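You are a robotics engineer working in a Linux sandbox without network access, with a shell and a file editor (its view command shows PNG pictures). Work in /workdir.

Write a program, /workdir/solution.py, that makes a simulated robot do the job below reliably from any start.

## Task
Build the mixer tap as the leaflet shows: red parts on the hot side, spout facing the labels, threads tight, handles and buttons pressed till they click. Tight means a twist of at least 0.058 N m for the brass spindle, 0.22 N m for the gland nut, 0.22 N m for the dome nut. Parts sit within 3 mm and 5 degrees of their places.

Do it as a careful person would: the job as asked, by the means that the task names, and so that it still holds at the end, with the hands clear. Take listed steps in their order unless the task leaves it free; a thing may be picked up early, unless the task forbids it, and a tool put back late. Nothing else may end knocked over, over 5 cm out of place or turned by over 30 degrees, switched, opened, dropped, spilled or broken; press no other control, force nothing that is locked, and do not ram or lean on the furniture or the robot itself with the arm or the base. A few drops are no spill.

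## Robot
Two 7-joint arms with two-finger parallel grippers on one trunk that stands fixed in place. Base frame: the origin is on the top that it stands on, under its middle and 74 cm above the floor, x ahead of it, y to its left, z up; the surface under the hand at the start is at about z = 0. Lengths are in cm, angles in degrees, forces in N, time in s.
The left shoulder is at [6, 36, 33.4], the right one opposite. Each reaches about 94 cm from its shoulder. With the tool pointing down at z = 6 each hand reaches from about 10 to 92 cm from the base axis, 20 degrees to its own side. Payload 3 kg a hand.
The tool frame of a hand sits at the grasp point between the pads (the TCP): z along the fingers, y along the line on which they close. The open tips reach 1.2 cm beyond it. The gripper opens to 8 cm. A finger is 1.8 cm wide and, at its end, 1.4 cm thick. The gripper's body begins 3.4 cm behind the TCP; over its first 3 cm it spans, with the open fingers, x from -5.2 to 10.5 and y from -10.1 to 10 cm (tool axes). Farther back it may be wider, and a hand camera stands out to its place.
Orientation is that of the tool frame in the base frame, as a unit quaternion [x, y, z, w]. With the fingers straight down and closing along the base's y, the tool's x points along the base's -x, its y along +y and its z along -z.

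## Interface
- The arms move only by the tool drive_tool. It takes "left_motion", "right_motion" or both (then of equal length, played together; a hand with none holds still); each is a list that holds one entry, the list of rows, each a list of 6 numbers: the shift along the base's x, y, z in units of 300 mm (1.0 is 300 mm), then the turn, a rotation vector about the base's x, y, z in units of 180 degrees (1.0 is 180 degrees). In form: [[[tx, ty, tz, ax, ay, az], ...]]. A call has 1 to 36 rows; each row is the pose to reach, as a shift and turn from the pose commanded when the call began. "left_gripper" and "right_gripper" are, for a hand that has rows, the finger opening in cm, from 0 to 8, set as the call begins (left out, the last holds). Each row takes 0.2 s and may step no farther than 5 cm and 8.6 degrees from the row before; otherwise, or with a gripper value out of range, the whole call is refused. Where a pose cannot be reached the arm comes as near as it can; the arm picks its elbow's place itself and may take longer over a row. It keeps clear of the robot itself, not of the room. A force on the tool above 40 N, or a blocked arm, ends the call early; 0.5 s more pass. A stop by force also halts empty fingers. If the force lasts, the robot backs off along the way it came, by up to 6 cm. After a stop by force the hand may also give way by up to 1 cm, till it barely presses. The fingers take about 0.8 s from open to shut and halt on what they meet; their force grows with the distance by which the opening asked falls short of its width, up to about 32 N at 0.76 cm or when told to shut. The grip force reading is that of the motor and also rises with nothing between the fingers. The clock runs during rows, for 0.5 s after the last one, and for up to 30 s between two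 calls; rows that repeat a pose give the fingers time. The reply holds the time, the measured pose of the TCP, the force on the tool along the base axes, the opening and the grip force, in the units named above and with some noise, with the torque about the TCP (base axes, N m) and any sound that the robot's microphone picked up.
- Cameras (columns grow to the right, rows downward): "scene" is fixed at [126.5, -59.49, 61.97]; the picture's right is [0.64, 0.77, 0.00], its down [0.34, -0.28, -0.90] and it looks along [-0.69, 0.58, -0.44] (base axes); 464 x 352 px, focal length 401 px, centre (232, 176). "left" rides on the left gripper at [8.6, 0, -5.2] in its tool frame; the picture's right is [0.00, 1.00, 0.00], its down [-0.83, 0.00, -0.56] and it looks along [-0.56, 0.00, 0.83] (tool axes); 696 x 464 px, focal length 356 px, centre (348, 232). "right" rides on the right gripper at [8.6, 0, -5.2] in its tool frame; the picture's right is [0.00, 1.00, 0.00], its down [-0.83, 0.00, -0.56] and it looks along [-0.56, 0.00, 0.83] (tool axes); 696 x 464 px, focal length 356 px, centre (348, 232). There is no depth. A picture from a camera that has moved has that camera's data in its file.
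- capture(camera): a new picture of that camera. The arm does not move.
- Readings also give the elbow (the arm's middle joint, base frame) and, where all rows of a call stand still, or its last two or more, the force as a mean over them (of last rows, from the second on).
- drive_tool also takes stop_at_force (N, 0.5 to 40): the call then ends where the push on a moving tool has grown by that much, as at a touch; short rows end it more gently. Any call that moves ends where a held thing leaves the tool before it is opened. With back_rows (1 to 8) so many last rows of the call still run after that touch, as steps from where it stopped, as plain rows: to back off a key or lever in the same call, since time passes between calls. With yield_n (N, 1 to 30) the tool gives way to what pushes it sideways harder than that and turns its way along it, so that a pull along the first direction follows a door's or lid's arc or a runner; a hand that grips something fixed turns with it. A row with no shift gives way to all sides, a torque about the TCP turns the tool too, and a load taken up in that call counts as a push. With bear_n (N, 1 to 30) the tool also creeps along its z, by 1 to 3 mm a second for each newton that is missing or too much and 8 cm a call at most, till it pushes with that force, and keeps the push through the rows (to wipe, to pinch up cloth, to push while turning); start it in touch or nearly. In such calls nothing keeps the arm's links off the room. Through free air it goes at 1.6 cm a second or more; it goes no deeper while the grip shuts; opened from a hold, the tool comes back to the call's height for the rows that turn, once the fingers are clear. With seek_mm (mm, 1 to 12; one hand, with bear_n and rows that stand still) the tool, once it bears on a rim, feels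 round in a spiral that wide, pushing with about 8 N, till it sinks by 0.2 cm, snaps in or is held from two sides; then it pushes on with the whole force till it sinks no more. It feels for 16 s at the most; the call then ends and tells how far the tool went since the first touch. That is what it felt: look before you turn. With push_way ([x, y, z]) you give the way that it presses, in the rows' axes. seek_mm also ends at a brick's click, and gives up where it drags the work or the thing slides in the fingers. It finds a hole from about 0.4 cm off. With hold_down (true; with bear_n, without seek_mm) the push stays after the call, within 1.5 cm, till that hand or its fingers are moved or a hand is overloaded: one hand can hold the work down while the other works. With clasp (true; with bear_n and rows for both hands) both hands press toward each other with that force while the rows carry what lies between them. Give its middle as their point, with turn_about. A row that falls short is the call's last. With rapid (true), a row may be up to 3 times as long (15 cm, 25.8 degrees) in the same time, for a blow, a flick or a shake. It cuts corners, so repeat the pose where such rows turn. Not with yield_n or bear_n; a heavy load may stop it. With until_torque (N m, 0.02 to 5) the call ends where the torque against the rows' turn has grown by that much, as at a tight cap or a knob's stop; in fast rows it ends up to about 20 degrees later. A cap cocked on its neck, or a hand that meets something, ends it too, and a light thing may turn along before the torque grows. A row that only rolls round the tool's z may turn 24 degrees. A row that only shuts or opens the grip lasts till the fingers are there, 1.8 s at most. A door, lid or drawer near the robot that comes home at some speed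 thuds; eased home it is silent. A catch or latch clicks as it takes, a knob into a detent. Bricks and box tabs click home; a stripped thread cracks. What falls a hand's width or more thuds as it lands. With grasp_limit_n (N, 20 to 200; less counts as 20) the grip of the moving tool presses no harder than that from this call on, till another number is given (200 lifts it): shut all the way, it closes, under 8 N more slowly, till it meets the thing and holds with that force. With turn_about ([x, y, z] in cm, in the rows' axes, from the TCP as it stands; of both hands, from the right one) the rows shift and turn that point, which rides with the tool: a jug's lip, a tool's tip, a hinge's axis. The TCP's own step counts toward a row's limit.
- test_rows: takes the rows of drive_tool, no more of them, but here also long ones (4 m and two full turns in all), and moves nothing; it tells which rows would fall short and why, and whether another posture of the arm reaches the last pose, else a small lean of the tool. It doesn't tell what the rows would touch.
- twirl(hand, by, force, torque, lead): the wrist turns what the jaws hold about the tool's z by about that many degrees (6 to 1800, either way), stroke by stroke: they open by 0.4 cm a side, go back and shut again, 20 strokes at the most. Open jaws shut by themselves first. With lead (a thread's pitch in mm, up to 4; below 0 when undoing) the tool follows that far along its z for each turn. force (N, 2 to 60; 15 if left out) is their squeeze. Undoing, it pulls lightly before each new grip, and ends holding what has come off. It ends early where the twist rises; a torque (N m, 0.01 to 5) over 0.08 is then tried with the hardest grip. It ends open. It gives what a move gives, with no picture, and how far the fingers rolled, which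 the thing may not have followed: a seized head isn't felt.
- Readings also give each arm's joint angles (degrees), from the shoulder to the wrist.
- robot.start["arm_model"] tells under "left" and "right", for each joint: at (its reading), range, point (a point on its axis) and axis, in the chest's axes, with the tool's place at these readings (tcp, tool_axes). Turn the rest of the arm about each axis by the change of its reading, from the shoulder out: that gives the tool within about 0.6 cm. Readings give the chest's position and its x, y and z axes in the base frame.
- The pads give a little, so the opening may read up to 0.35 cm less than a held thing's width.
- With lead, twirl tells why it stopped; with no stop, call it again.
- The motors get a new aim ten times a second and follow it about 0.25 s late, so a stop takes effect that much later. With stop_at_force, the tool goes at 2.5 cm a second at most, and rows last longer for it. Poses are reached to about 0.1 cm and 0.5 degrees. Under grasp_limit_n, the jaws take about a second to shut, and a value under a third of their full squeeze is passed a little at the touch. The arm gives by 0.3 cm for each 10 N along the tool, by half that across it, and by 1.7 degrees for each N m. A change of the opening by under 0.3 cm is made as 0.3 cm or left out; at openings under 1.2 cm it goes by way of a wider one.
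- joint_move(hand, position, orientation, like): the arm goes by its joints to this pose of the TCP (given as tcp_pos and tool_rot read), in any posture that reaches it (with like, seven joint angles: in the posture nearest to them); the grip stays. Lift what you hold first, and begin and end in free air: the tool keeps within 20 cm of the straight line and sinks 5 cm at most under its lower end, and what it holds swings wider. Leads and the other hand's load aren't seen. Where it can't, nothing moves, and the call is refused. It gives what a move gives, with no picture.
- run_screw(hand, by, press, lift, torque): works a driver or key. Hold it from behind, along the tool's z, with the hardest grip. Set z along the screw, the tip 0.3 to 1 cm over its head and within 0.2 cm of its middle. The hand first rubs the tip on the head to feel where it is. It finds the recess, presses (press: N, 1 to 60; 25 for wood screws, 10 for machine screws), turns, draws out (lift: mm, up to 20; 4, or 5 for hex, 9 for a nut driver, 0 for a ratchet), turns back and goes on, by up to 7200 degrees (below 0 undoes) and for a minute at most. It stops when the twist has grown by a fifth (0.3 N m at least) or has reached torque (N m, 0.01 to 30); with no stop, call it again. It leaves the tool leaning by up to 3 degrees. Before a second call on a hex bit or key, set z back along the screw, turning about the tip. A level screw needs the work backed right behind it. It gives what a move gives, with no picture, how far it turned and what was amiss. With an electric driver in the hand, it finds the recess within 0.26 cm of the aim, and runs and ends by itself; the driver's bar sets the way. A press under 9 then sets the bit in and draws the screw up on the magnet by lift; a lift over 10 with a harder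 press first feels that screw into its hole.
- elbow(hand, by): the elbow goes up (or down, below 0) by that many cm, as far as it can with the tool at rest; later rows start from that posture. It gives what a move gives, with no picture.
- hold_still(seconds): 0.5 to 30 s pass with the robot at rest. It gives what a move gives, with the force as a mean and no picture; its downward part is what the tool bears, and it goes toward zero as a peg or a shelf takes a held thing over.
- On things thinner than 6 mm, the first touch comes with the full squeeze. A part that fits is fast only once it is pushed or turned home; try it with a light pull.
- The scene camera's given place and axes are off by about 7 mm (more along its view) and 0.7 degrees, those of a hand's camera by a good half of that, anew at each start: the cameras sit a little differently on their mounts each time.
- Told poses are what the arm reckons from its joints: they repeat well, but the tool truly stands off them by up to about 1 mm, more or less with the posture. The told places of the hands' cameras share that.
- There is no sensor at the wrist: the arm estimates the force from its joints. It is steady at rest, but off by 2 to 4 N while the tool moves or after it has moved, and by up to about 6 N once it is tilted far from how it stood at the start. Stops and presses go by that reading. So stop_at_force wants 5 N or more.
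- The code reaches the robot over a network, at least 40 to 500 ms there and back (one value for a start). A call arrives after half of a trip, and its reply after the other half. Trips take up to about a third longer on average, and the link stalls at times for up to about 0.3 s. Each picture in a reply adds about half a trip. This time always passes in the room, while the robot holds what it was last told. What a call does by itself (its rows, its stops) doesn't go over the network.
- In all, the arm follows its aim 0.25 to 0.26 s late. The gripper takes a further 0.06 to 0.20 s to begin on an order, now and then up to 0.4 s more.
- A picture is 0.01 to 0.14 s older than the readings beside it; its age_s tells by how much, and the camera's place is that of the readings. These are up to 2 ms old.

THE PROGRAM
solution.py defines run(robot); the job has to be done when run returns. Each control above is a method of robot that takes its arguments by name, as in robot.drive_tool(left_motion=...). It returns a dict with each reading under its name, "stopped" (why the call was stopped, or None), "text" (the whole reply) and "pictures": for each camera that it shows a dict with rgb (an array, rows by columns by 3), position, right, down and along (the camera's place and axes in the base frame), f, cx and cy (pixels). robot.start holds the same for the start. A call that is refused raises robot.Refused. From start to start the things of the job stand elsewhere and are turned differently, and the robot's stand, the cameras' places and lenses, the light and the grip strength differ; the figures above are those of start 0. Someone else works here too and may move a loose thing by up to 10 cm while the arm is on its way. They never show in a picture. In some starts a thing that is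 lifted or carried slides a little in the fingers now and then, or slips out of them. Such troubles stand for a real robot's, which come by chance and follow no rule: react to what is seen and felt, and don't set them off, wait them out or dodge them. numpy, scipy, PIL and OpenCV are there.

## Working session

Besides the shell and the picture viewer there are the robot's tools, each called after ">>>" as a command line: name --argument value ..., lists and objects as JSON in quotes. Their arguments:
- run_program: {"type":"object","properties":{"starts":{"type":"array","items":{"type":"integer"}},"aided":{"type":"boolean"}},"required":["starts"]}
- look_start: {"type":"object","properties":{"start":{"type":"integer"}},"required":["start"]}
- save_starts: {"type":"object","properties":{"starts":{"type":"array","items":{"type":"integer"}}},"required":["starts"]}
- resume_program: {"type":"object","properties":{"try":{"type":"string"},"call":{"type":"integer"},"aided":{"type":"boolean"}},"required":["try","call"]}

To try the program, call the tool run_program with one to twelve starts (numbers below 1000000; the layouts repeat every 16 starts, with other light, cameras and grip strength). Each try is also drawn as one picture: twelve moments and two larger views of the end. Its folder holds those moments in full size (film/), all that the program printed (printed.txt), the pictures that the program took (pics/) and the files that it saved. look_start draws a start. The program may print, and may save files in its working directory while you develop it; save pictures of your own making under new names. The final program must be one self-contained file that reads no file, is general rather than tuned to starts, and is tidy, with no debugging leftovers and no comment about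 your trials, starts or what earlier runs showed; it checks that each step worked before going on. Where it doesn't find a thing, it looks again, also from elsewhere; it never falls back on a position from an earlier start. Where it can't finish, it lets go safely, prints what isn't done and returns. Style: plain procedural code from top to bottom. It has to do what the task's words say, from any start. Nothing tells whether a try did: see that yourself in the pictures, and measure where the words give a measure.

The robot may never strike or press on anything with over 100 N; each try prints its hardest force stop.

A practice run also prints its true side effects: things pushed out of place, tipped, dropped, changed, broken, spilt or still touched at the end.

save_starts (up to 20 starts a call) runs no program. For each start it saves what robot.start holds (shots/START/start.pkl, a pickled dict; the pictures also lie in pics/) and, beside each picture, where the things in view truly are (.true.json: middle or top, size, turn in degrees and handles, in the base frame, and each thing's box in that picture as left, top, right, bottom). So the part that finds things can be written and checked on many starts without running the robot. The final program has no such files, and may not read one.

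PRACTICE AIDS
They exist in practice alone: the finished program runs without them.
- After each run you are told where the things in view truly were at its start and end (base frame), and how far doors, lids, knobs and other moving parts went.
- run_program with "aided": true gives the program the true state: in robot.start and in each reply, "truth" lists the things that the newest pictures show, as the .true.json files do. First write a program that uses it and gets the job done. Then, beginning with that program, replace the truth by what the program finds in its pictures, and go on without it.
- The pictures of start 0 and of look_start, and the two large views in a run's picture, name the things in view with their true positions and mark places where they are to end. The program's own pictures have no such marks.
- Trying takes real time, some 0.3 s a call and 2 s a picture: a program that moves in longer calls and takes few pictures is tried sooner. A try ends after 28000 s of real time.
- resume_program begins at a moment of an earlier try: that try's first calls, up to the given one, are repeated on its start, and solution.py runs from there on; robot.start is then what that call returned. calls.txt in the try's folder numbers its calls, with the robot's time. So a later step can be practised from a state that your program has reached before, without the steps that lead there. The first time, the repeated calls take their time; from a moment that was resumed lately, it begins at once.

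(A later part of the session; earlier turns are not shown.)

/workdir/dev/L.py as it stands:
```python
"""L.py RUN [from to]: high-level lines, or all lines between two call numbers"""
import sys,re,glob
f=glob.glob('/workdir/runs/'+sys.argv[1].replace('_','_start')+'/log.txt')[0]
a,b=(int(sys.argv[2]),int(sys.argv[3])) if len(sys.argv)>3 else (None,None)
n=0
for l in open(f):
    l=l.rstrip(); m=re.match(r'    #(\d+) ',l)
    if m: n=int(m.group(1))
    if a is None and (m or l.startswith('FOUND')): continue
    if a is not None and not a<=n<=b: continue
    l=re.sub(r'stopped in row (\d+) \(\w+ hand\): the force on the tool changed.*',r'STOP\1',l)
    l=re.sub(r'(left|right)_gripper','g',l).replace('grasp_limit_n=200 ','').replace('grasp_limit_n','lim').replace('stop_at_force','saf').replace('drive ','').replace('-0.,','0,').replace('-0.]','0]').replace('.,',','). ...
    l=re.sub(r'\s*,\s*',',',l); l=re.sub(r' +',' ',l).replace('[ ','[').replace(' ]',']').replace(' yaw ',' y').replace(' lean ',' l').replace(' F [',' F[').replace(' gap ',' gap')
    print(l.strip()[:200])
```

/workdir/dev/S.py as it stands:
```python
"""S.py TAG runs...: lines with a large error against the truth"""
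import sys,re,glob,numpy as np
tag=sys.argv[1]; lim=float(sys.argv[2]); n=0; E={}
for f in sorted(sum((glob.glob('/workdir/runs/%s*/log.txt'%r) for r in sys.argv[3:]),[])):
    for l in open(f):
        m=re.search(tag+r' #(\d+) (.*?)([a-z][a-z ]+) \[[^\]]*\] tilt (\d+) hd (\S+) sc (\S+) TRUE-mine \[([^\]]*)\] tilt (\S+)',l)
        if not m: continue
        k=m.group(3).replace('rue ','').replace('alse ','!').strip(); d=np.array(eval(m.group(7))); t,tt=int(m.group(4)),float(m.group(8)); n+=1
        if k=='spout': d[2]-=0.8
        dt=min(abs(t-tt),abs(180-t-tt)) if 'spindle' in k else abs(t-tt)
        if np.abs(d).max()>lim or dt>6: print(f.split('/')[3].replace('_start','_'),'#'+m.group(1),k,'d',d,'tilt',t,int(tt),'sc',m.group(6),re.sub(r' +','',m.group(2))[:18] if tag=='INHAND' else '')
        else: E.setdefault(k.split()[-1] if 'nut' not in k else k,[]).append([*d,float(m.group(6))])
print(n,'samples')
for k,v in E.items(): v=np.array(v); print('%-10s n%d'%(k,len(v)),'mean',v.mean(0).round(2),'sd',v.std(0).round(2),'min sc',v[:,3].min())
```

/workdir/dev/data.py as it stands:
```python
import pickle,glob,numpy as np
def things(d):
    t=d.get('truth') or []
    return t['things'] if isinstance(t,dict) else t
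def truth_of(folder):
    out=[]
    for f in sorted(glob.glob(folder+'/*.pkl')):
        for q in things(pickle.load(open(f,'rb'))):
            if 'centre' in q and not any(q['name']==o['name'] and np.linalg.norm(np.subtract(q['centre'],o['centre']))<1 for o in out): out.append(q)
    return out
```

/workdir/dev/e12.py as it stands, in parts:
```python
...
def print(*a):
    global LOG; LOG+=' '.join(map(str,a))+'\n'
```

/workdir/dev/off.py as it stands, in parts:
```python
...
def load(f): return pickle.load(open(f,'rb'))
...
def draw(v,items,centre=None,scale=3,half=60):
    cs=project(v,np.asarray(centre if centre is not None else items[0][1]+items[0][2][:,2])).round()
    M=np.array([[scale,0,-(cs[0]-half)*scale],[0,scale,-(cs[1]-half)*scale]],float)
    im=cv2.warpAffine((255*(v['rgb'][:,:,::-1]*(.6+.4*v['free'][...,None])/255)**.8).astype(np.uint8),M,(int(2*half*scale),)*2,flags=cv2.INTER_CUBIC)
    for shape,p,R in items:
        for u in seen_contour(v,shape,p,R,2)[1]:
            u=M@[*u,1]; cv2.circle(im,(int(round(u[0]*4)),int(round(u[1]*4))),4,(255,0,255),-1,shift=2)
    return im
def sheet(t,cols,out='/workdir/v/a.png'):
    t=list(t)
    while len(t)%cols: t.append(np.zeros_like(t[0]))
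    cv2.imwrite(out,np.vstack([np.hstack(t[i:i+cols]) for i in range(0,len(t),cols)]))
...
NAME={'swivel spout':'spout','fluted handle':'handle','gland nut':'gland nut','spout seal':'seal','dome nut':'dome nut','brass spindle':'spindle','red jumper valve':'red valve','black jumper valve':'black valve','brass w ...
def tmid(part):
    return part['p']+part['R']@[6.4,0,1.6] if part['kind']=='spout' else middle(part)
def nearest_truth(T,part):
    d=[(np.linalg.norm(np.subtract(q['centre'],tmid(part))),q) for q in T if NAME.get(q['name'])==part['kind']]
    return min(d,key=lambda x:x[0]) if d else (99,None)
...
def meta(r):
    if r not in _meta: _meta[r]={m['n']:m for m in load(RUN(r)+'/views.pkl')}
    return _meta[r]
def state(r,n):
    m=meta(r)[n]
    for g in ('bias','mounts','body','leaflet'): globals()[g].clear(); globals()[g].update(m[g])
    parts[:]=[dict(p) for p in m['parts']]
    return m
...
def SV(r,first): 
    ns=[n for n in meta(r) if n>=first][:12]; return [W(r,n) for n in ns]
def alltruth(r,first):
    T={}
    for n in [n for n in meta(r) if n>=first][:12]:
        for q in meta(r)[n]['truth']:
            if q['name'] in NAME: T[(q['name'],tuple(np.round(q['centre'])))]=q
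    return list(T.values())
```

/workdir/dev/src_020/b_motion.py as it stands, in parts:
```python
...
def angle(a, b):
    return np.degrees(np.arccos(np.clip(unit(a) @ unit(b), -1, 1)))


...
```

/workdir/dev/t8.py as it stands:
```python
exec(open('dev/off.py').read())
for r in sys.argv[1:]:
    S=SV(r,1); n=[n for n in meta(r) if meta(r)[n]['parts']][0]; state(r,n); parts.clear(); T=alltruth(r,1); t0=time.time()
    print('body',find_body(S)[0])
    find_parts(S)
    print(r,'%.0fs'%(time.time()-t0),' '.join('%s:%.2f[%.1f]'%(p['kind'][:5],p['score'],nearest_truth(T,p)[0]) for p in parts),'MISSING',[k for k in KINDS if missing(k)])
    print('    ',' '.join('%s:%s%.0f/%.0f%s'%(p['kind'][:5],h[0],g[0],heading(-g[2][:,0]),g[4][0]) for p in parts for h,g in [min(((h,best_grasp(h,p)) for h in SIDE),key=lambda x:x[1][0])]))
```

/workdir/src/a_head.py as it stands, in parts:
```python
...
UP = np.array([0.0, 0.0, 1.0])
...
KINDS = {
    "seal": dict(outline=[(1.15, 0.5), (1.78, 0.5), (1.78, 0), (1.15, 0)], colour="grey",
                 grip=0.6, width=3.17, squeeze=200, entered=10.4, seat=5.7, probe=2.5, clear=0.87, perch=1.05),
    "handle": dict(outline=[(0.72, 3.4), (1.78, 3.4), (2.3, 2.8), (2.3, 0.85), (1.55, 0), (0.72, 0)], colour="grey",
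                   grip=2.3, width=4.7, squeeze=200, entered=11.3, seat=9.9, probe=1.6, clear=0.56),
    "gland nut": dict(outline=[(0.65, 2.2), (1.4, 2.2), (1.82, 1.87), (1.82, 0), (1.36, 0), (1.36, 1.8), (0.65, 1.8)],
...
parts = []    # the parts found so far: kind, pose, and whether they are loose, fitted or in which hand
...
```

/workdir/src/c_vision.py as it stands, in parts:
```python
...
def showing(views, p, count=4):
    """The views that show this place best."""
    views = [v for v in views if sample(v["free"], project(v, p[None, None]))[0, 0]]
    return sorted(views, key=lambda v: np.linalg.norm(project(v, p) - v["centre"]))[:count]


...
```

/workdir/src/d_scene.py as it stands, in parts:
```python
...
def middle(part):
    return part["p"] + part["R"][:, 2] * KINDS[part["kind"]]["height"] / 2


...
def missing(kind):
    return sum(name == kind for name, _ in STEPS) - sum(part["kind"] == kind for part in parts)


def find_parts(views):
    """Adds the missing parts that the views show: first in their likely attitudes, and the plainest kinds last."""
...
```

```bash
cd /workdir && for r in 019_0 019_5 020_0 020_1 020_2 020_3 020_4 020_13; do echo "== $r"; python dev/L.py $r | grep -E "TROUBLE|MISSING" | cut -c1-110 | uniq -c | head -14; grep -c "left the tool" runs/${r/_/_start}/log.txt; done; python dev/S.py INHAND 0.22 019 020 | cut -c1-220 | head -30
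```

```text
== 019_0
      1 MISSING [] cpu 41
      1 MISSING ['washer'] cpu 86
      1 !! TROUBLE fit_part the spindle is not on its seat
      1 MISSING ['washer'] cpu 147
      7 !! TROUBLE fit_part the fingers met something beside the spindle
0
== 019_5
      1 MISSING [] cpu 50
      1 !! TROUBLE fit_part the other hand missed the spindle
      1 !! TROUBLE fit_part the seal is not on its seat
      1 MISSING ['dome nut'] cpu 100
      1 !! TROUBLE fit_part the seal does not go in
      1 !! TROUBLE fit_part the seal is not seen in the hand
      1 MISSING ['spout'] cpu 234
      5 !! TROUBLE fit_part the seal is not on its seat
3
== 020_0
      1 SCORES sea1.03 han1.04 han1.00 gla0.94 gla0.83 spo0.90 dom0.93 spi1.00 spi0.95 was1.12 was1.08 pac1.03 pac1.01
      2 !! TROUBLE aim_spout the spout does not face the labels
      1 SCORES han1.04 han1.00 red0.98 blu1.06 MISSING [] cpu 87
      1 SCORES han1.04 han1.00 red0.98 blu1.06 MISSING [] cpu 90
      1 SCORES han1.04 han1.00 red0.98 blu1.06 MISSING [] cpu 92
      1 SCORES han1.04 han1.00 red0.98 blu1.06 MISSING [] cpu 94
1
== 020_1
      1 SCORES sea1.00 han0.97 han0.92 gla1.01 gla1.00 spo0.86 dom1.01 spi0.88 was1.11 was1.06 pac1.04 pac1.04 red1.15
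      4 SCORES sea1.00 han0.97 han0.92 gla1.01 gla1.00 spo0.86 dom1.01 was1.11 was1.06 pac1.04 pac1.04 red1.20 blu1.03
      1 SCORES sea1.00 han0.97 han0.92 gla1.01 gla1.00 spo0.86 dom1.01 pac1.04 pac1.04 red1.20 blu1.03 MISSING [] cpu 
      3 !! TROUBLE fit_part the seal is not on its seat
4
== 020_2
      1 SCORES sea0.91 han1.05 han0.95 gla1.03 gla0.98 spo1.15 dom1.16 spi0.84 was1.09 was1.08 pac1.04 pac1.03 red1.03
      1 SCORES sea0.91 han1.05 han0.95 gla1.03 gla0.98 spo1.15 dom1.16 spi0.84 was1.09 was1.08 pac1.04 pac1.03 red1.17
      1 !! TROUBLE fit_part the packing slipped in the fingers
      1 SCORES sea0.91 han1.05 han0.95 gla1.03 gla0.98 spo1.15 dom1.16 red1.17 blu0.99 MISSING ['packing'] cpu 83
      1 SCORES sea0.91 han1.05 han0.95 gla1.03 gla0.98 spo1.15 dom1.16 red1.17 blu0.99 MISSING ['packing'] cpu 106
      1 SCORES sea0.91 han1.05 han0.95 gla1.03 gla0.98 spo1.15 dom1.16 red1.17 blu0.99 MISSING ['packing'] cpu 128
      1 !! TROUBLE fit_part no packing is to be seen
1
== 020_3
      1 SCORES sea0.93 han0.91 han0.87 gla1.08 gla1.05 spo1.13 dom0.82 spi0.80 was1.08 was0.83 pac1.04 pac1.04 red1.00
      3 !! TROUBLE fit_part the seal is not on its seat
      1 SCORES han0.91 han0.87 spo1.13 dom0.82 red1.15 blu1.12 MISSING ['seal'] cpu 88
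      1 SCORES han0.91 han0.87 spo1.13 dom0.82 red1.15 blu1.12 MISSING ['seal'] cpu 101
      1 SCORES han0.91 han0.87 spo1.13 dom0.82 red1.15 blu1.12 MISSING ['seal'] cpu 113
      1 !! TROUBLE fit_part no seal is to be seen
3
== 020_4
      1 SCORES sea1.02 han1.13 han1.04 gla0.95 gla0.93 spo1.09 dom0.94 spi0.93 was1.19 was1.06 pac1.03 pac1.01 red1.03
      1 !! TROUBLE fit_part the spindle slipped in the fingers
      2 SCORES sea1.02 han1.13 han1.04 gla0.95 gla0.93 spo1.09 dom0.94 was1.19 was1.06 pac1.03 pac1.01 red1.19 blu1.19
      1 !! TROUBLE fit_part the gland nut slipped in the fingers
      1 SCORES sea1.02 han1.13 han1.04 spo1.09 dom0.94 red1.19 blu1.19 gla0.95 MISSING [] cpu 161
      1 !! TROUBLE fit_part the seal is not on its seat
      1 !! TROUBLE fit_part the dome nut does not go in
4
== 020_13
      1 SCORES sea1.04 han1.12 han1.09 gla1.16 gla1.02 dom0.97 spi0.93 spi0.88 was1.14 was1.10 pac1.05 pac0.94 red1.11
      1 !! TROUBLE fit_part the jaws missed the red valve
      1 SCORES sea1.04 han1.12 han1.09 gla1.16 gla1.02 dom0.97 spi0.93 spi0.88 was1.14 was1.10 pac1.05 pac0.94 bla0.95
      2 !! TROUBLE fit_part the seal is not on its seat
      5 !! TROUBLE aim_spout the spout does not face the labels
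      8 !! TROUBLE fit_part the blue button is not on its seat
3
019_0 #124 spindle d [ 0.02 -0.22  0.25] tilt 47 44 sc 0.43 [0.88,0.03,0.08][-
019_0 #133 spindle d [ 0.29 -0.04 -0.  ] tilt 1 3 sc 0.59 [0.18,-0.,4.83][0.
019_0 #160 spindle d [0.02 0.03 0.35] tilt 45 42 sc 0.50 [0.65,0.02,0.19][-
019_0 #169 spindle d [ 0.77  0.09 -0.36] tilt 9 2 sc 0.48 [0.15,0.05,4.63][0
019_0 #175 spindle d [0.45 0.02 0.64] tilt 30 7 sc 0.60 [-1.74,0.05,4.97][
019_5 #99 spindle d [-0.06 -1.39  1.2 ] tilt 77 45 sc 0.64 [0.25,-0.03,0.52][
019_5 #129 spindle d [ 0.26  0.06 -0.08] tilt 3 1 sc 0.61 [0.17,-0.05,4.99][
019_5 #158 spindle d [0.12 0.54 0.04] tilt 60 46 sc 0.56 [-0.23,-0.03,0.][-
019_5 #167 spindle d [ 0.24  0.   -0.06] tilt 9 14 sc 0.64 [0.45,0.,5.56][-0.
019_5 #331 seal d [-0.7  -0.68  0.87] tilt 7 2 sc 0.59 [-1.03,-0.05,1.72]
019_5 #380 seal d [-1.03 -1.94 -5.56] tilt 6 55 sc 0.15 [-0.11,-0.02,0.76]
019_5 #385 seal d [-0.43 -2.58 -5.29] tilt 33 55 sc 0.18 [0.74,-0.02,1.4][-
019_5 #390 seal d [-1.87 -1.16 -5.46] tilt 1 55 sc 0.26 [-0.28,-0.04,2.15]
019_5 #451 seal d [-1.34 -2.5  -6.81] tilt 15 55 sc 0.60 [-0.24,-0.03,0.17]
019_5 #475 seal d [-1.46 -2.95 -6.37] tilt 4 15 sc 0.49 [0.02,-0.04,0.91][
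019_5 #499 seal d [-1.64 -3.3  -6.69] tilt 4 14 sc 0.45 [0.07,-0.04,0.68][
019_5 #523 seal d [-1.7  -3.19 -6.67] tilt 3 14 sc 0.48 [0.12,-0.04,0.68][
019_5 #547 seal d [-1.51 -3.1  -6.32] tilt 0 14 sc 0.50 [0.16,-0.04,1.][-0
020_0 #302 seal d [ 0.06  0.02 -0.26] tilt 0 2 sc 1.04 [0.21,0.61,0.35][0
020_0 #368 dome nut d [-0.16  0.02  0.44] tilt 0 0 sc 0.94 [0.07,0.27,-0.35][
020_1 #321 packing d [ 0.04 -0.54  0.07] tilt 90 90 sc 0.62 [0.4,0.51,-0.3][-0
020_1 #332 packing d [-0.09  0.   -0.62] tilt 0 180 sc 0.62 [0.16,0.36,0.35][0
020_1 #450 seal d [ 0.13  0.08 -0.48] tilt 0 6 sc 0.71 [0.23,0.55,0.7][-0
020_1 #475 seal d [ 0.09  0.13 -0.34] tilt 0 7 sc 0.76 [0.25,0.59,0.35][0
020_1 #500 seal d [-0.06 -0.02 -0.38] tilt 0 7 sc 0.78 [0.29,0.65,0.45][-
020_1 #566 dome nut d [ 0.05  0.03 -0.24] tilt 0 19 sc 0.98 [0.07,0.31,1.][-0.
020_13 #347 seal d [ 0.06  0.08 -0.65] tilt 0 1 sc 1.05 [0.1,0.51,0.7][0.0
020_13 #372 seal d [ 0.05  0.1  -0.46] tilt 0 7 sc 0.86 [0.13,0.4,0.45][-0
020_13 #397 seal d [ 0.05  0.22 -2.71] tilt 0 16 sc 0.86 [0.01,0.06,0.2][0.
020_13 #452 dome nut d [-0.31 -0.03  0.11] tilt 0 0 sc 0.78 [0.3,0.39,0.1][0.0
```

```bash
cd /workdir && grep -B2 -h "left the tool" runs/0{15,16,17,18,19,20}_start*/log.txt | grep -v "^--" | sed 's/ \+/ /g' | cut -c1-170 | grep -B2 -E "left the tool" | grep -vE "gap 3\.[0-2]" | head -50
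```

```text
 #327 t951 drive r stop_at_force=6 [ 67.02,-40.03, 2.59] yaw 0 lean 0 F [-0.,-0., 3.] gap 4.37 
 #328 t952 drive r grasp_limit_n=200 right_gripper=3.25 [ 67.02,-40.03, 2.61] yaw 0 lean 0 F [-0.,-0., 3.] gap 3.53 
--
 #409 t1103 drive l stop_at_force=15 [51.15,21.01, 4.55] yaw 0 lean 0 F [ 0., 2.,-0.] gap 3.50 
 PICK left fit gap 3.50 [0.01,0. ,0.71] [-0.,-0.,-1.]
 #297 t923 drive r stop_at_force=6 [ 66.95,-34.93, 2.53] yaw -0 lean 0 F [1.,0.,0.] gap 4.37 
 #298 t924 drive r grasp_limit_n=200 right_gripper=3.25 [ 66.95,-34.92, 2.53] yaw -0 lean 0 F [1.,0.,0.] gap 3.53 
 #420 t1110 drive r stop_at_force=6 [ 66.9 ,-35.12, 2.52] yaw -0 lean 0 F [1.,2.,0.] gap 4.39 
 #421 t1111 drive r grasp_limit_n=200 right_gripper=3.25 [ 66.89,-35.12, 2.52] yaw -0 lean 0 F [1.,2.,0.] gap 3.54 
 #445 t1144 drive r stop_at_force=6 [50.48,-1.09,10.24] yaw 60 lean 0 F [2.,1.,0.] gap 4.39 
 #446 t1145 drive r grasp_limit_n=200 right_gripper=3.25 [50.48,-1.09,10.24] yaw 60 lean 0 F [2.,1.,0.] gap 3.50 
 #470 t1176 drive r stop_at_force=6 [50.45,-0.93,10.16] yaw 0 lean 0 F [ 1., 2.,-0.] gap 4.39 
 #471 t1178 drive r grasp_limit_n=200 right_gripper=3.25 [50.45,-0.94,10.15] yaw 0 lean 0 F [ 1., 1.,-0.] gap 3.54 
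 #495 t1212 drive r stop_at_force=6 [50.6 ,-0.94,10.2 ] yaw -30 lean 0 F [2.,1.,0.] gap 4.35 
 #496 t1213 drive r grasp_limit_n=200 right_gripper=3.25 [50.59,-0.96,10.2 ] yaw -30 lean 0 F [2.,1.,1.] gap 3.54 
 #342 t1017 drive r stop_at_force=6 [ 66.96,-44.95, 2.63] yaw 0 lean 0 F [-0., 2., 1.] gap 4.41 
 #343 t1018 drive r grasp_limit_n=200 right_gripper=3.25 [ 66.97,-45. , 2.67] yaw 0 lean 0 F [-0., 2., 1.] gap 3.55 
 #367 t1055 drive r stop_at_force=6 [ 50.47,-10.85, 10.32] yaw -0 lean 0 F [ 1., 1.,-0.] gap 4.37 
 #368 t1056 drive r grasp_limit_n=200 right_gripper=3.25 [ 50.47,-10.88, 10.33] yaw -0 lean 0 F [ 0., 1.,-0.] gap 3.55 
 #392 t1092 drive r stop_at_force=6 [ 50.56,-10.86, 10.25] yaw -0 lean 0 F [-0., 1., 0.] gap 4.41 
 #393 t1093 drive r grasp_limit_n=200 right_gripper=3.25 [ 50.56,-10.88, 10.26] yaw -0 lean 0 F [-0., 1., 1.] gap 3.47 
 #241 t674 drive r [ 56.96,-13.01, 32.98] yaw 90 lean 90 F [1.,1.,2.] gap 3.89 
 #242 t679 drive r [ 46.03,-46.99, 30.04] yaw -0 lean 0 F [0.,0.,1.] gap 3.89 
 #243 t684 drive l [ 52.16,-12.68, 19.15] yaw -42 lean 17 F [-0., 0.,-2.] gap 0.00 stopped in row 20 (left hand): the held thing left the tool; the commanded pose is now 
 #306 t927 drive r stop_at_force=6 [ 66.94,-40. , 2.58] yaw -0 lean 0 F [-0.,-0., 2.] gap 4.39 
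 #307 t928 drive r grasp_limit_n=200 right_gripper=3.25 [ 66.94,-40.01, 2.6 ] yaw -0 lean 0 F [-0.,-0., 2.] gap 3.56 
 #331 t963 drive r stop_at_force=6 [50.59,-5.91,10.09] yaw 0 lean 0 F [-1.,-2., 2.] gap 4.39 
 #332 t964 drive r grasp_limit_n=200 right_gripper=3.25 [50.57,-5.91,10.09] yaw -0 lean 0 F [-1.,-1., 0.] gap 3.53 
 #356 t998 drive r stop_at_force=6 [50.54,-5.9 ,10.1 ] yaw -0 lean 0 F [-1.,-2., 0.] gap 4.39 
 #357 t999 drive r grasp_limit_n=200 right_gripper=3.25 [50.53,-5.97,10.1 ] yaw -0 lean 0 F [-1.,-2., 0.] gap 3.49 
 #97 t175 drive r stop_at_force=15 [ 70.28,-34.81, 4.64] yaw -44 lean 0 F [ 0., 3.,-1.] gap 1.87 
 PICK right pass cost 8 gap 1.87 [ 0.29, 0. ,-0.09] [-0.93,-0. , 0.36]
 #98 t179 drive r [59.69,-9.45,22.64] yaw 63 lean 54 F [1.,2.,1.] gap 0.00 stopped in row 18 (right hand): the held thing left the tool; the commanded pose is now the mea
 #309 t752 drive r stop_at_force=15 [ 63.75,-32.01, 5.21] yaw -0 lean 0 F [ 3., 1.,-2.] gap 3.67 
 PICK right fit cost 6 gap 3.67 [-0.02,-0. , 1.9 ] [ 0., 0.,-1.]
 #310 t753 drive r [ 63.76,-32.06, 14.81] yaw -0 lean 0 F [-1.,-1.,-2.] gap 0.00 stopped in row 3 (right hand): the held thing left the tool; the commanded pose is now th
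 #386 t1066 drive r stop_at_force=6 [ 66.99,-44.95, 2.55] yaw -0 lean 0 F [1.,1.,0.] gap 4.41 
 #387 t1067 drive r grasp_limit_n=200 right_gripper=3.25 [ 67. ,-44.98, 2.59] yaw -0 lean 0 F [2.,0.,0.] gap 3.55 
 #411 t1103 drive r stop_at_force=6 [ 50.58,-10.97, 10.17] yaw 0 lean 0 F [-0.,-0., 0.] gap 4.41 
 #412 t1104 drive r grasp_limit_n=200 right_gripper=3.25 [ 50.58,-10.96, 10.18] yaw 0 lean 0 F [-1., 1., 1.] gap 3.55 grep: runs/015_start*/log.txt: No such file or directory
grep: runs/016_start*/log.txt: No such file or directory
```

```bash
cd /workdir && ls runs/020_start4/ runs/020_start4/film | head -40; python - <<'E'
import json,glob
f=sorted(glob.glob('shots/0/pics/*scene*.true.json'))[0]
t=json.load(open(f)); t=t['things'] if isinstance(t,dict) else t
for q in t: print({k:v for k,v in q.items() if k not in('box',)})
E
grep -h -E "SPOUT" runs/020_start*/log.txt
```

```text
runs/020_start4/:
calls.txt
film
film.png
log.txt
pics
printed.txt
solution.py
views.pkl

runs/020_start4/film:
00_0s.png
01_42s.png
02_108s.png
03_155s.png
04_219s.png
05_385s.png
06_487s.png
07_679s.png
08_969s.png
09_1211s.png
10_1459s.png
11_1680s.png
{'name': 'red jumper valve', 'centre': [59.3, 18.1, 2.5], 'size': [1.9, 1.9, 3.2], 'yaw': -21.0, 'tilt': 0, 'foot_top_z': [0.9, 4.1]}
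{'name': 'brass washer', 'centre': [67.0, -28.5, 2.2], 'size': [2.5, 2.4, 0.2], 'yaw': 90.0, 'tilt': 0, 'foot_top_z': [2.1, 2.3]}
{'name': 'cone packing', 'centre': [59.5, -35.0, 2.3], 'size': [2.4, 2.3, 0.8], 'yaw': 90.0, 'tilt': 0, 'foot_top_z': [1.9, 2.7]}
{'name': 'black jumper valve', 'centre': [53.9, -28.5, 2.5], 'size': [1.9, 1.9, 3.2], 'yaw': 155.0, 'tilt': 0, 'foot_top_z': [0.9, 4.1]}
{'name': 'brass washer', 'centre': [67.0, 26.5, 2.2], 'size': [2.5, 2.4, 0.2], 'yaw': 90.0, 'tilt': 0, 'foot_top_z': [2.1, 2.3]}
{'name': 'cone packing', 'centre': [59.5, 33.0, 2.3], 'size': [2.4, 2.3, 0.8], 'yaw': 90.0, 'tilt': 0, 'foot_top_z': [1.9, 2.7]}
{'name': 'spout seal', 'centre': [67.0, -35.0, 2.2], 'size': [3.6, 3.5, 0.5], 'yaw': 90.0, 'tilt': 0, 'foot_top_z': [1.9, 2.4]}
{'name': 'swivel spout', 'centre': [65.7, 0.1, 2.9], 'size': [3.6, 16.4, 4.4], 'yaw': -105.0, 'tilt': 3, 'foot_top_z': [0.3, 5.5]}
{'name': 'brass spindle', 'centre': [43.5, -34.1, 1.7], 'size': [1.9, 1.8, 5.8], 'yaw': 168.0, 'tilt': 96, 'foot_top_z': [0.5, 2.9]}
{'name': 'gland nut', 'centre': [54.5, -34.5, 2.0], 'size': [3.8, 3.7, 2.2], 'yaw': -150.0, 'tilt': 0, 'foot_top_z': [0.9, 3.1]}
{'name': 'fluted handle', 'centre': [64.0, -23.3, 2.6], 'size': [4.9, 4.8, 3.4], 'yaw': 96.0, 'tilt': 0, 'foot_top_z': [0.9, 4.3]}
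{'name': 'red index button', 'centre': [71.4, 19.7, 1.7], 'size': [2.2, 2.2, 1.5], 'yaw': 177.0, 'tilt': 0, 'foot_top_z': [0.9, 2.4]}
{'name': 'brass spindle', 'centre': [65.6, 9.6, 1.7], 'size': [1.9, 1.8, 5.8], 'yaw': 110.0, 'tilt': 96, 'foot_top_z': [0.5, 2.9]}
{'name': 'gland nut', 'centre': [51.3, 19.6, 2.0], 'size': [3.8, 3.7, 2.2], 'yaw': 91.0, 'tilt': 0, 'foot_top_z': [0.9, 3.1]}
{'name': 'fluted handle', 'centre': [34.9, 25.2, 1.7], 'size': [4.9, 4.8, 3.4], 'yaw': -141.0, 'tilt': 0, 'foot_top_z': [0.0, 3.4]}
{'name': 'blue index button', 'centre': [47.4, -27.7, 1.7], 'size': [2.2, 2.2, 1.5], 'yaw': 146.0, 'tilt': 0, 'foot_top_z': [0.9, 2.4]}
SPOUT [-0.63]
SPOUT [-1.99]
SPOUT [0.08]
SPOUT [-0.71]
SPOUT [-0.35]
SPOUT [-1.9]
SPOUT [-0.66]
SPOUT [1.72]
```

View /workdir/start0/pics/000_left.png

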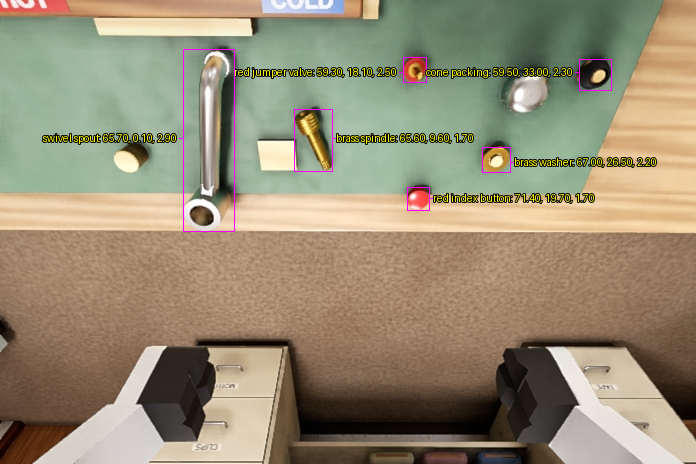

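```bash
cd /workdir && grep -h -i -o -E "\| [^|]*(snap|click|heard|thud|crack)[^|]*|gap [0-9.]+ [^|]*(snap|click|heard|thud|crack)[^|]*" runs/0{19,20,22}_start*/log.txt | sed -E 's/gap [0-9.]+ //; s/^\| //; s/[0-9.]+/N/g' | sort | uniq -c | sort -rn | head -20; python dev/L.py 020_0 | tail -42 | cut -c1-150; python dev/L.py 020_0 455 476
```

```text
     12 heard: snap
      3 heard: snap 
      2 heard: pop
LOCATE #360 True dome nut [61.18,27.83,0.44] tilt 0 hd -71 sc 0.94 T-m [-0.18,-0.03,0.46] tilt 0
PICK left fit cost 34 gap3.55 [0.02,-0.,1.81] [0,0,-1]
INHAND #368 [0.07,0.27,-0.35] [0.02,-0.,1.81] [0,0,-1] dome nut [50.46,-1.02,11.96] tilt 0 hd 180 sc 0.94 T-m [-0.16,0.02,0.44] tilt 0
IN dome nut foot 10.30
FEEL dome nut left 0.08
DONE dome nut post t1243 #384 cpu 77
!! TROUBLE aim_spout the spout does not face the labels
!! TROUBLE aim_spout the spout does not face the labels
SPOUT [-1.99]
LOCATE #487 False handle [64.05,-23.3,0.87] tilt 0 hd -108 sc 1.04 T-m [-0.05,0.0,0.03] tilt 0
SCORES han1.04 han1.00 red0.98 blu1.06 MISSING [] cpu 87
LOCATE #511 False handle [64.05,-23.3,0.87] tilt 0 hd -108 sc 1.04 T-m [-0.05,0.0,0.03] tilt 0
SCORES han1.04 han1.00 red0.98 blu1.06 MISSING [] cpu 90
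LOCATE #535 False handle [64.05,-23.3,0.87] tilt 0 hd -108 sc 1.04 T-m [-0.05,0.0,0.03] tilt 0
SCORES han1.04 han1.00 red0.98 blu1.06 MISSING [] cpu 92
LOCATE #559 False handle [64.05,-23.3,0.87] tilt 0 hd -108 sc 1.04 T-m [-0.05,0.0,0.03] tilt 0
SCORES han1.04 han1.00 red0.98 blu1.06 MISSING [] cpu 94
LOCATE #583 True handle [63.93,-23.32,0.91] tilt 0 hd 43 sc 0.66 T-m [0.07,0.02,-0.01] tilt 0
PICK right fit cost 6 gap4.79 [-0.03,0.,2.32] [0,0,-1]
INHAND #589 [0.46,0.52,0.1] [-0.03,0.,2.32] [0,0,-1] handle [50.51,-11.15,13.16] tilt 0 hd -0 sc 0.66 T-m [0.09,0.05,0.04] tilt 0
IN handle foot 9.86
FEEL handle right 0.00
DONE handle hot t1560 #602 cpu 96
LOCATE #607 True handle [34.81,25.21,0.04] tilt 0 hd 27 sc 0.80 T-m [0.09,-0.01,-0.04] tilt 0
PICK left fit cost 3 gap4.81 [-0.04,-0.,2.32] [0,0,-1]
INHAND #613 [0.45,0.56,0.15] [-0.04,-0.,2.32] [0,0,-1] handle [50.55,9.07,13.14] tilt 0 hd 180 sc 0.80 T-m [0.06,0.03,-0.04] tilt 0
IN handle foot 10.06
FEEL handle left 0.05
DONE handle cold t1600 #625 cpu 98
LOCATE #629 True red button [71.34,19.72,0.94] tilt 0 hd -21 sc 1.12 T-m [0.06,-0.02,-0.02] tilt 0
PICK left fit cost 7 gap2.06 [0.01,-0.,1.83] [0,0,-1]
INHAND #635 [0.55,0.55,-0.] [0.01,-0.,1.83] [0,0,-1] red button [50.52,-11.11,14.41] tilt 0 hd 45 sc 1.12 T-m [0.08,0.01,0.01] tilt 0
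IN red button foot 13.18
FEEL red button left 0.10
FEEL red button left -0.00
DONE red button hot t1647 #653 cpu 99
LOCATE #658 True blue button [47.36,-27.68,0.95] tilt 0 hd 174 sc 1.11 T-m [0.04,-0.02,-0.02] tilt 0
PICK right fit cost 4 gap2.08 [-0.03,0.,1.86] [0,0,-1]
INHAND #664 [0.57,0.57,-0.] [-0.03,0.,1.86] [0,0,-1] blue button [50.42,9.12,14.41] tilt 0 hd 64 sc 1.11 T-m [0.08,0.07,0.02] tilt 0
IN blue button foot 12.87
FEEL blue button right -0.03
DONE blue button cold t1686 #676 cpu 100
#455 t1364 l g=2.86 [58.49,-1.16,9.16] y-1 l0 F[-1,1,1] gap2.86
#456 t1365 l [58.49,-1.,12.12] y0 l0 F[-2,1,1] gap2.86
#457 t1369 l g=8.0 [55.51,-4.02,20.31] y-90 l28 F[-2,1,1] gap7.98
#459 t1371 l g=8.0 [55.51,2.09,20.25] y-90 l0 F[-2,2,0] gap7.98
#461 t1375 l g=3.0 [58.47,-1.29,12.2] y-2 l0 F[-2,2,1] gap2.96
#462 t1377 l saf=6 [58.47,-1.29,9.23] y-2 l0 F[-2,1,1] gap2.96
#463 t1378 l lim=20 g=0.0 [58.5,-1.17,9.22] y-2 l0 F[-4,5,3] gap1.66
#464 t1380 l saf=20 [58.49,-1.16,9.22] y-1 l0 F[0,-2,1] gap1.66
#465 t1381 l g=2.86 [58.53,-0.95,9.18] y0 l0 F[-2,2,1] gap2.86
#466 t1382 l [58.52,-0.96,12.16] y0 l0 F[-2,2,1] gap2.86
!! TROUBLE aim_spout the spout does not face the labels
#467 t1383 l g=4.06 [58.53,-0.97,12.16] y0 l0 F[-2,2,1] gap4.05
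#468 t1385 l [58.45,-0.93,16.15] y0 l0 F[-2,1,1] gap4.05
#469 t1388 l g=8.0 [55.46,-4.14,20.3] y-90 l28 F[-2,2,0] gap7.96
#471 t1390 l g=8.0 [55.41,1.9,20.23] y-90 l0 F[-2,1,0] gap7.96
#473 t1394 l g=3.0 [58.46,-1.34,12.21] y-2 l0 F[-2,2,0] gap3.02
#474 t1396 l saf=6 [58.43,-1.33,9.24] y-3 l0 F[-1,2,0] gap3.02
#475 t1398 l lim=20 g=0.0 [58.5,-1.18,9.22] y-2 l0 F[-2,6,2] gap1.66
#476 t1399 l saf=20 [58.49,-1.17,9.22] y-1 l0 F[1,-1,2] gap1.66
```

```bash
cd /workdir && timeout 560 python dev/t8.py 020_1 020_13 020_3 2>&1 | cut -c1-420
```

```text
body [50.5  -0.93  0.  ]
020_1 42s seal:0.97[0.0] handl:0.96[0.1] handl:0.92[0.0] gland:1.00[0.1] gland:0.99[0.0] spout:0.86[0.7] dome :0.96[0.1] spind:1.06[0.1] washe:1.12[0.0] washe:1.05[0.1] packi:1.04[0.1] packi:1.03[0.0] red v:1.06[0.1] black:1.07[0.0] red b:1.19[0.1] blue :1.03[0.0] spind:0.76[24.1] MISSING []
     seal:r6/-30f handl:l3/-0f handl:r4/0f gland:l4/-0f gland:r5/-0f spout:l7/-176f dome :l6/0f spind:r7/96p washe:r7/45f washe:l6/0f packi:l5/-0f packi:r5/0f red v:l7/45f black:r7/-0f red b:l6/0f blue :r4/0f spind:l3/-4p
body [ 50.38 -11.07   0.  ]
020_13 79s seal:1.04[0.1] handl:1.10[0.1] handl:1.05[0.1] gland:1.16[0.1] gland:1.02[0.0] dome :0.91[36.4] spind:0.90[0.2] washe:1.15[0.2] washe:1.11[0.1] packi:1.05[0.1] packi:0.98[0.1] red v:1.11[0.1] black:0.95[0.1] red b:0.95[0.1] blue :1.12[0.1] spout:1.12[0.9] spind:0.78[0.4] MISSING []
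     seal:r6/-30f handl:r4/-0f handl:l4/0f gland:r6/0f gland:r5/-0f dome :r24/-165s spind:l19/-108s washe:l6/-0f washe:r6/-45f packi:r5/-0f packi:l6/-0f red v:l7/-0f black:r5/-0f red b:l7/-0f blue :r6/-75f spout:r7/-44f spind:r17/62s
body [50.5  -6.12  0.  ]
020_3 71s seal:0.94[0.1] handl:0.91[0.2] handl:0.85[0.1] gland:1.05[0.1] gland:1.00[0.1] spout:1.13[0.4] dome :0.90[51.7] spind:0.79[0.3] washe:1.09[0.1] washe:0.82[0.1] packi:1.04[0.1] packi:1.03[0.1] red v:1.01[0.1] black:1.09[0.1] red b:1.16[0.1] blue :1.13[0.1] MISSING ['spindle']
     seal:r6/-30f handl:l6/-45f handl:r5/-30f gland:l7/0f gland:r5/-45f spout:r6/74f dome :r7/-60f spind:l9/47p washe:r6/-45f washe:l6/-0f packi:l5/0f packi:r5/0f red v:l4/30f black:r5/-45f red b:l5/0f blue :r4/-0f
```

```bash
cd /workdir && cat > dev/t13.py <<'E'
"""t13.py runs: survey offline; draws wrong finds and missed parts"""
exec(open('dev/off.py').read())
tiles=[]
for r in sys.argv[1:]:
    S=SV(r,1); n=[n for n in meta(r) if meta(r)[n]['parts']][0]; state(r,n); parts.clear(); T=alltruth(r,1); t0=time.time()
    find_parts(S)
    bad=[p for p in parts if nearest_truth(T,p)[0]>1.5]
    print(r,'%.0fs'%(time.time()-t0),'low',' '.join('%s:%.2f'%(p['kind'][:5],p['score']) for p in parts if p['score']<.85 and not any(p is b for b in bad)),'MISSING',[k for k in KINDS if missing(k)])
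    for v in S: v['free'][3:-3,3:-3]=1
    for p in bad:
        print('   FALSE',p['kind'],p['p'],'tilt %.0f sc %.2f'%(angle(p['R'][:,2],UP),p['score']))
        tiles+=[draw(v,[(KINDS[p['kind']]['shape'],p['p'],p['R'])],half=50) for v in showing(S,middle(p),2)]
    for q in T:
        if not any(NAME[q['name']]==p['kind'] and np.linalg.norm(tmid(p)-q['centre'])<1.5 for p in parts):
            print('   MISSED',q['name'],q['centre'],q['tilt'],q['yaw'])
            tiles+=[draw(v,[],np.array(q['centre']),half=50) for v in showing(S,np.array(q['centre']),2)]
if tiles: sheet(tiles,6,'/workdir/v/%s.png'%os.environ.get('O','a'))
E
(O=a timeout 560 python dev/t13.py 020_1 020_13 > /tmp/a.txt 2>&1 & O=b timeout 560 python dev/t13.py 020_3 020_2 > /tmp/b.txt 2>&1; wait); cat /tmp/a.txt /tmp/b.txt; python -c "
import cv2,numpy as np
cv2.imwrite('v/a.png',np.vstack([cv2.imread('v/a.png'),cv2.imread('v/b.png')]))"
```

```text
020_1 41s low  MISSING []
   FALSE spindle [30.97 39.78  2.27] tilt 74 sc 0.76
   MISSED brass spindle [40.9, -35.7, 1.7] 96 24.0
020_13 78s low spind:0.78 MISSING []
   FALSE dome nut [ 49.45 -11.25   5.7 ] tilt 0 sc 0.91
   MISSED dome nut [54.7, 24.5, 1.9] 0 59.0
020_3 71s low spind:0.79 washe:0.82 MISSING ['spindle']
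   FALSE dome nut [ 49.9  -14.84   5.7 ] tilt 0 sc 0.90
   MISSED brass spindle [40.4, -33.7, 1.7] 96 26.0
   MISSED dome nut [69.5, 32.7, 1.7] 27 133.0
020_2 70s low spind:0.84 MISSING ['spindle']
   FALSE handle [ 50.66 -16.49   5.7 ] tilt 0 sc 1.15
   MISSED brass spindle [59.1, 7.6, 1.7] 96 -113.0
   MISSED fluted handle [42.0, 24.2, 2.6] 0 125.0
```

View /workdir/v/a.png

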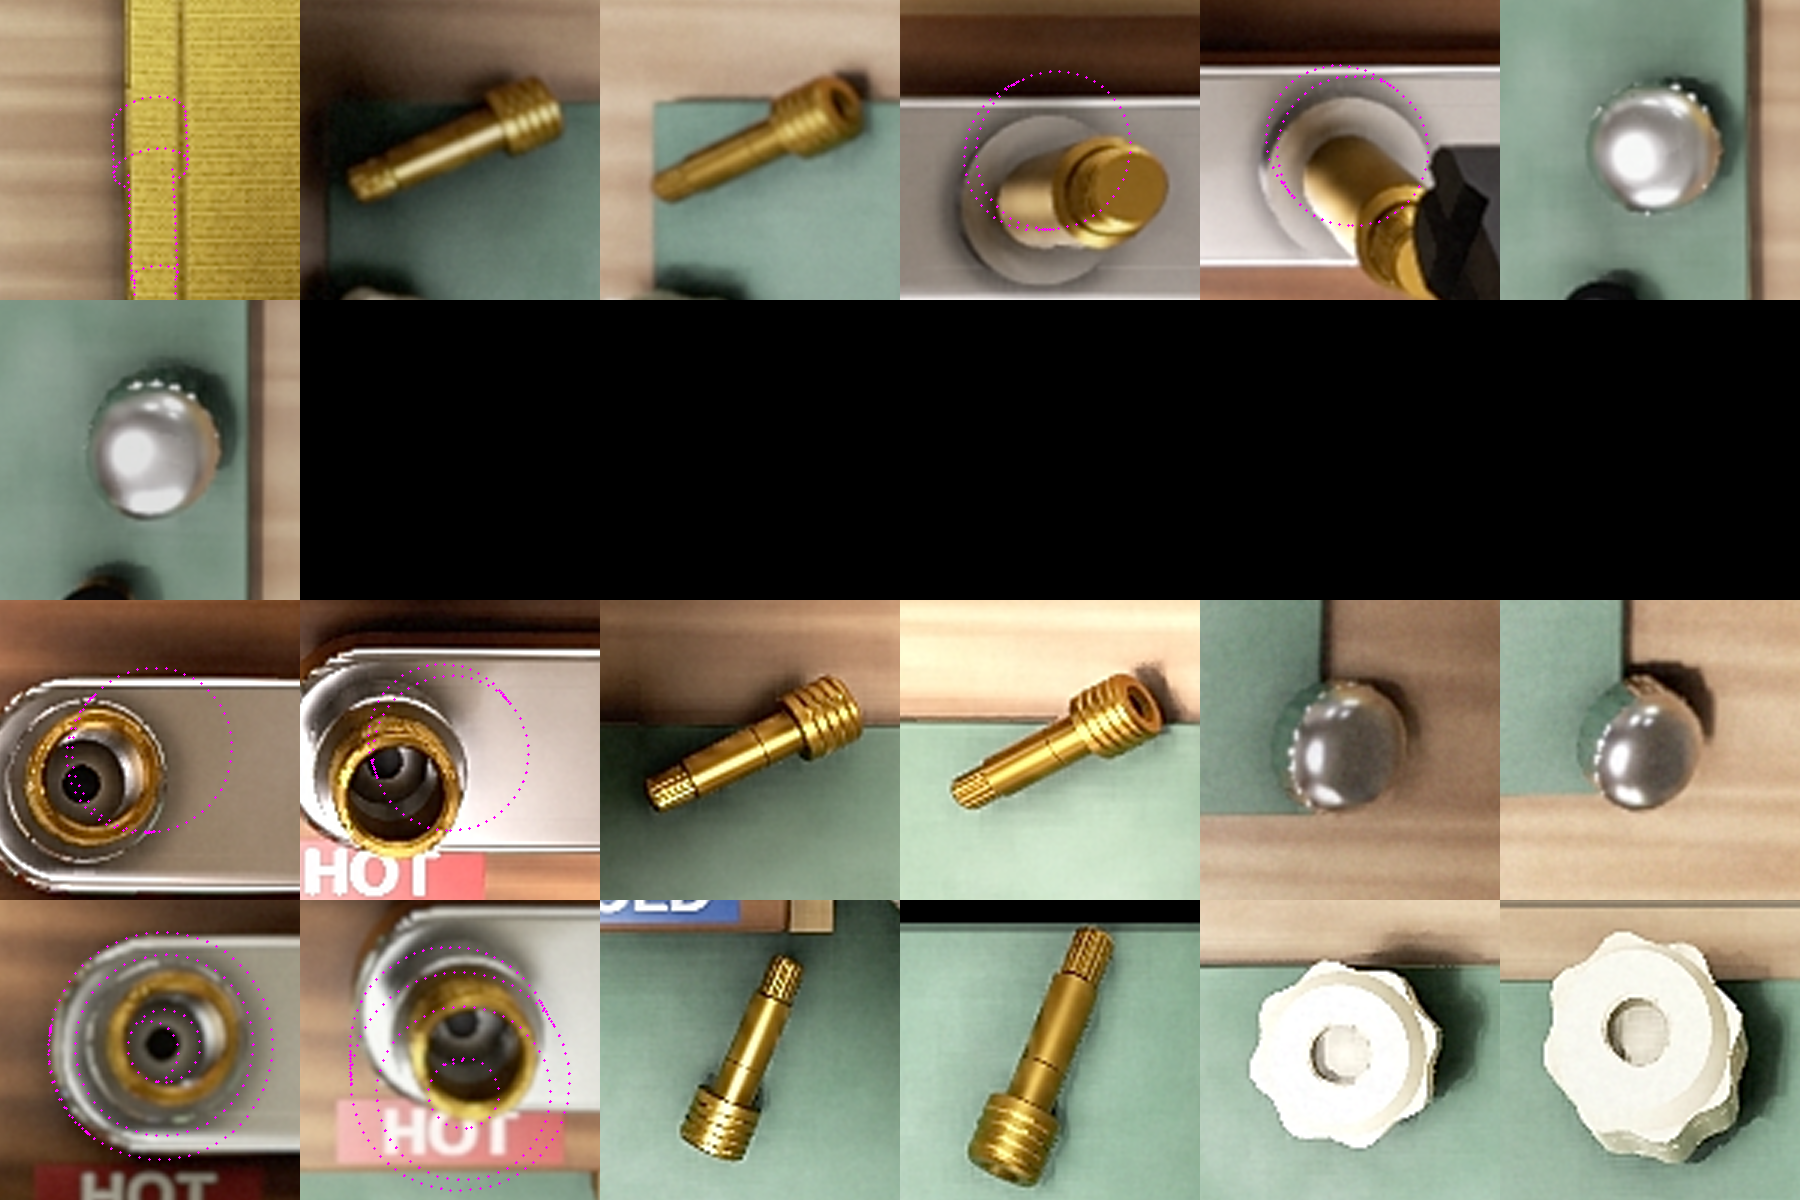

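```bash
cd /workdir && for r in 019_0 019_5 020_0 020_1 020_2 020_3 020_4 020_13; do echo "$r: $(tail -n 2 runs/${r/_/_start}/printed.txt | cut -c1-150 | tr '\n' '|')"; done; cat dev/v1.py | head -30
```

```text
019_0: Stopped: the fingers met something beside the spindle. Not done: spindle (cold), washer (hot), washer (cold), packing (hot), packing (cold), gland nut|end t638 calls 276 cpu 157 real 889 fitted 3|
019_5: Stopped: the seal is not on its seat. Not done: seal (post), spout (post), dome nut (post), handle (hot), handle (cold), red button (hot), blue button|end t1346 calls 562 cpu 239 real 2795 fitted 10|
020_0: t1382 #466 TROUBLE the spout does not face the labels|end t1692 calls 679 cpu 100 real 3345 fitted 17|
020_1: t1199 #487 TROUBLE the seal is not on its seat|end t1675 calls 680 cpu 220 real 3517 fitted 17|
020_2: Stopped: no packing is to be seen. Not done: packing (cold), gland nut (hot), gland nut (cold), seal (post), spout (post), dome nut (post), handle (ho|end t870 calls 324 cpu 128 real 1274 fitted 7|
020_3: Stopped: no seal is to be seen. Not done: seal (post), spout (post), dome nut (post), handle (hot), handle (cold), red button (hot), blue button (cold|end t1134 calls 442 cpu 113 real 2291 fitted 10|
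020_4: t1280 #509 TROUBLE the dome nut does not go in|end t1680 calls 652 cpu 185 real 3735 fitted 17|
020_13: Stopped: the blue button is not on its seat. Not done: blue button (cold).|end t2376 calls 1040 cpu 142 real 5250 fitted 16|
"""v1.py run:n:kind ... : the two close views ending at call n, with the part as the program had it and the colour map"""
exec(open('dev/off.py').read())
def closeups(r,n):
    ns=list(meta(r)); k=ns.index(n); Vs=[W(r,ns[k-1]),W(r,n)]; return Vs
def target(r,n,kind):
    v=W(r,n); c=eye_of(v)+v['R']@MOUNT_AXES[:,2]*meta(r)[n]['d']
    return min((p for p in parts if p['kind'].startswith(kind) and p['state']=='loose'),key=lambda p:np.linalg.norm(middle(p)-c))
if __name__=='__main__' and sys.argv[0].endswith('v1.py'):
    t=[]
    for a in sys.argv[1:]:
        r,n,kind=a.split(':'); n=int(n); Vs=closeups(r,n); part=target(r,n,kind); c=middle(part); S=KINDS[part['kind']]['shape']
        print(a,[np.round(match([v],S,KINDS[part['kind']]['colour'],part['p'],part['R']),2).ravel().tolist() for v in Vs])
        half=int(KINDS[part['kind']]['radius']*22+22)
        for v in Vs:
            t.append(cv2.resize(draw(v,[(S,part['p'],part['R'])] if v is Vs[1] else [],c,300/2/half,half),(300,300)))
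        u=project(v,c).astype(int); t.append(cv2.resize(PAL[cv2.getRectSubPix(v['colours'],(2*half+1,2*half+1),(float(u[0]),float(u[1])))],(300,300),interpolation=0))
    sheet(t,6)
```

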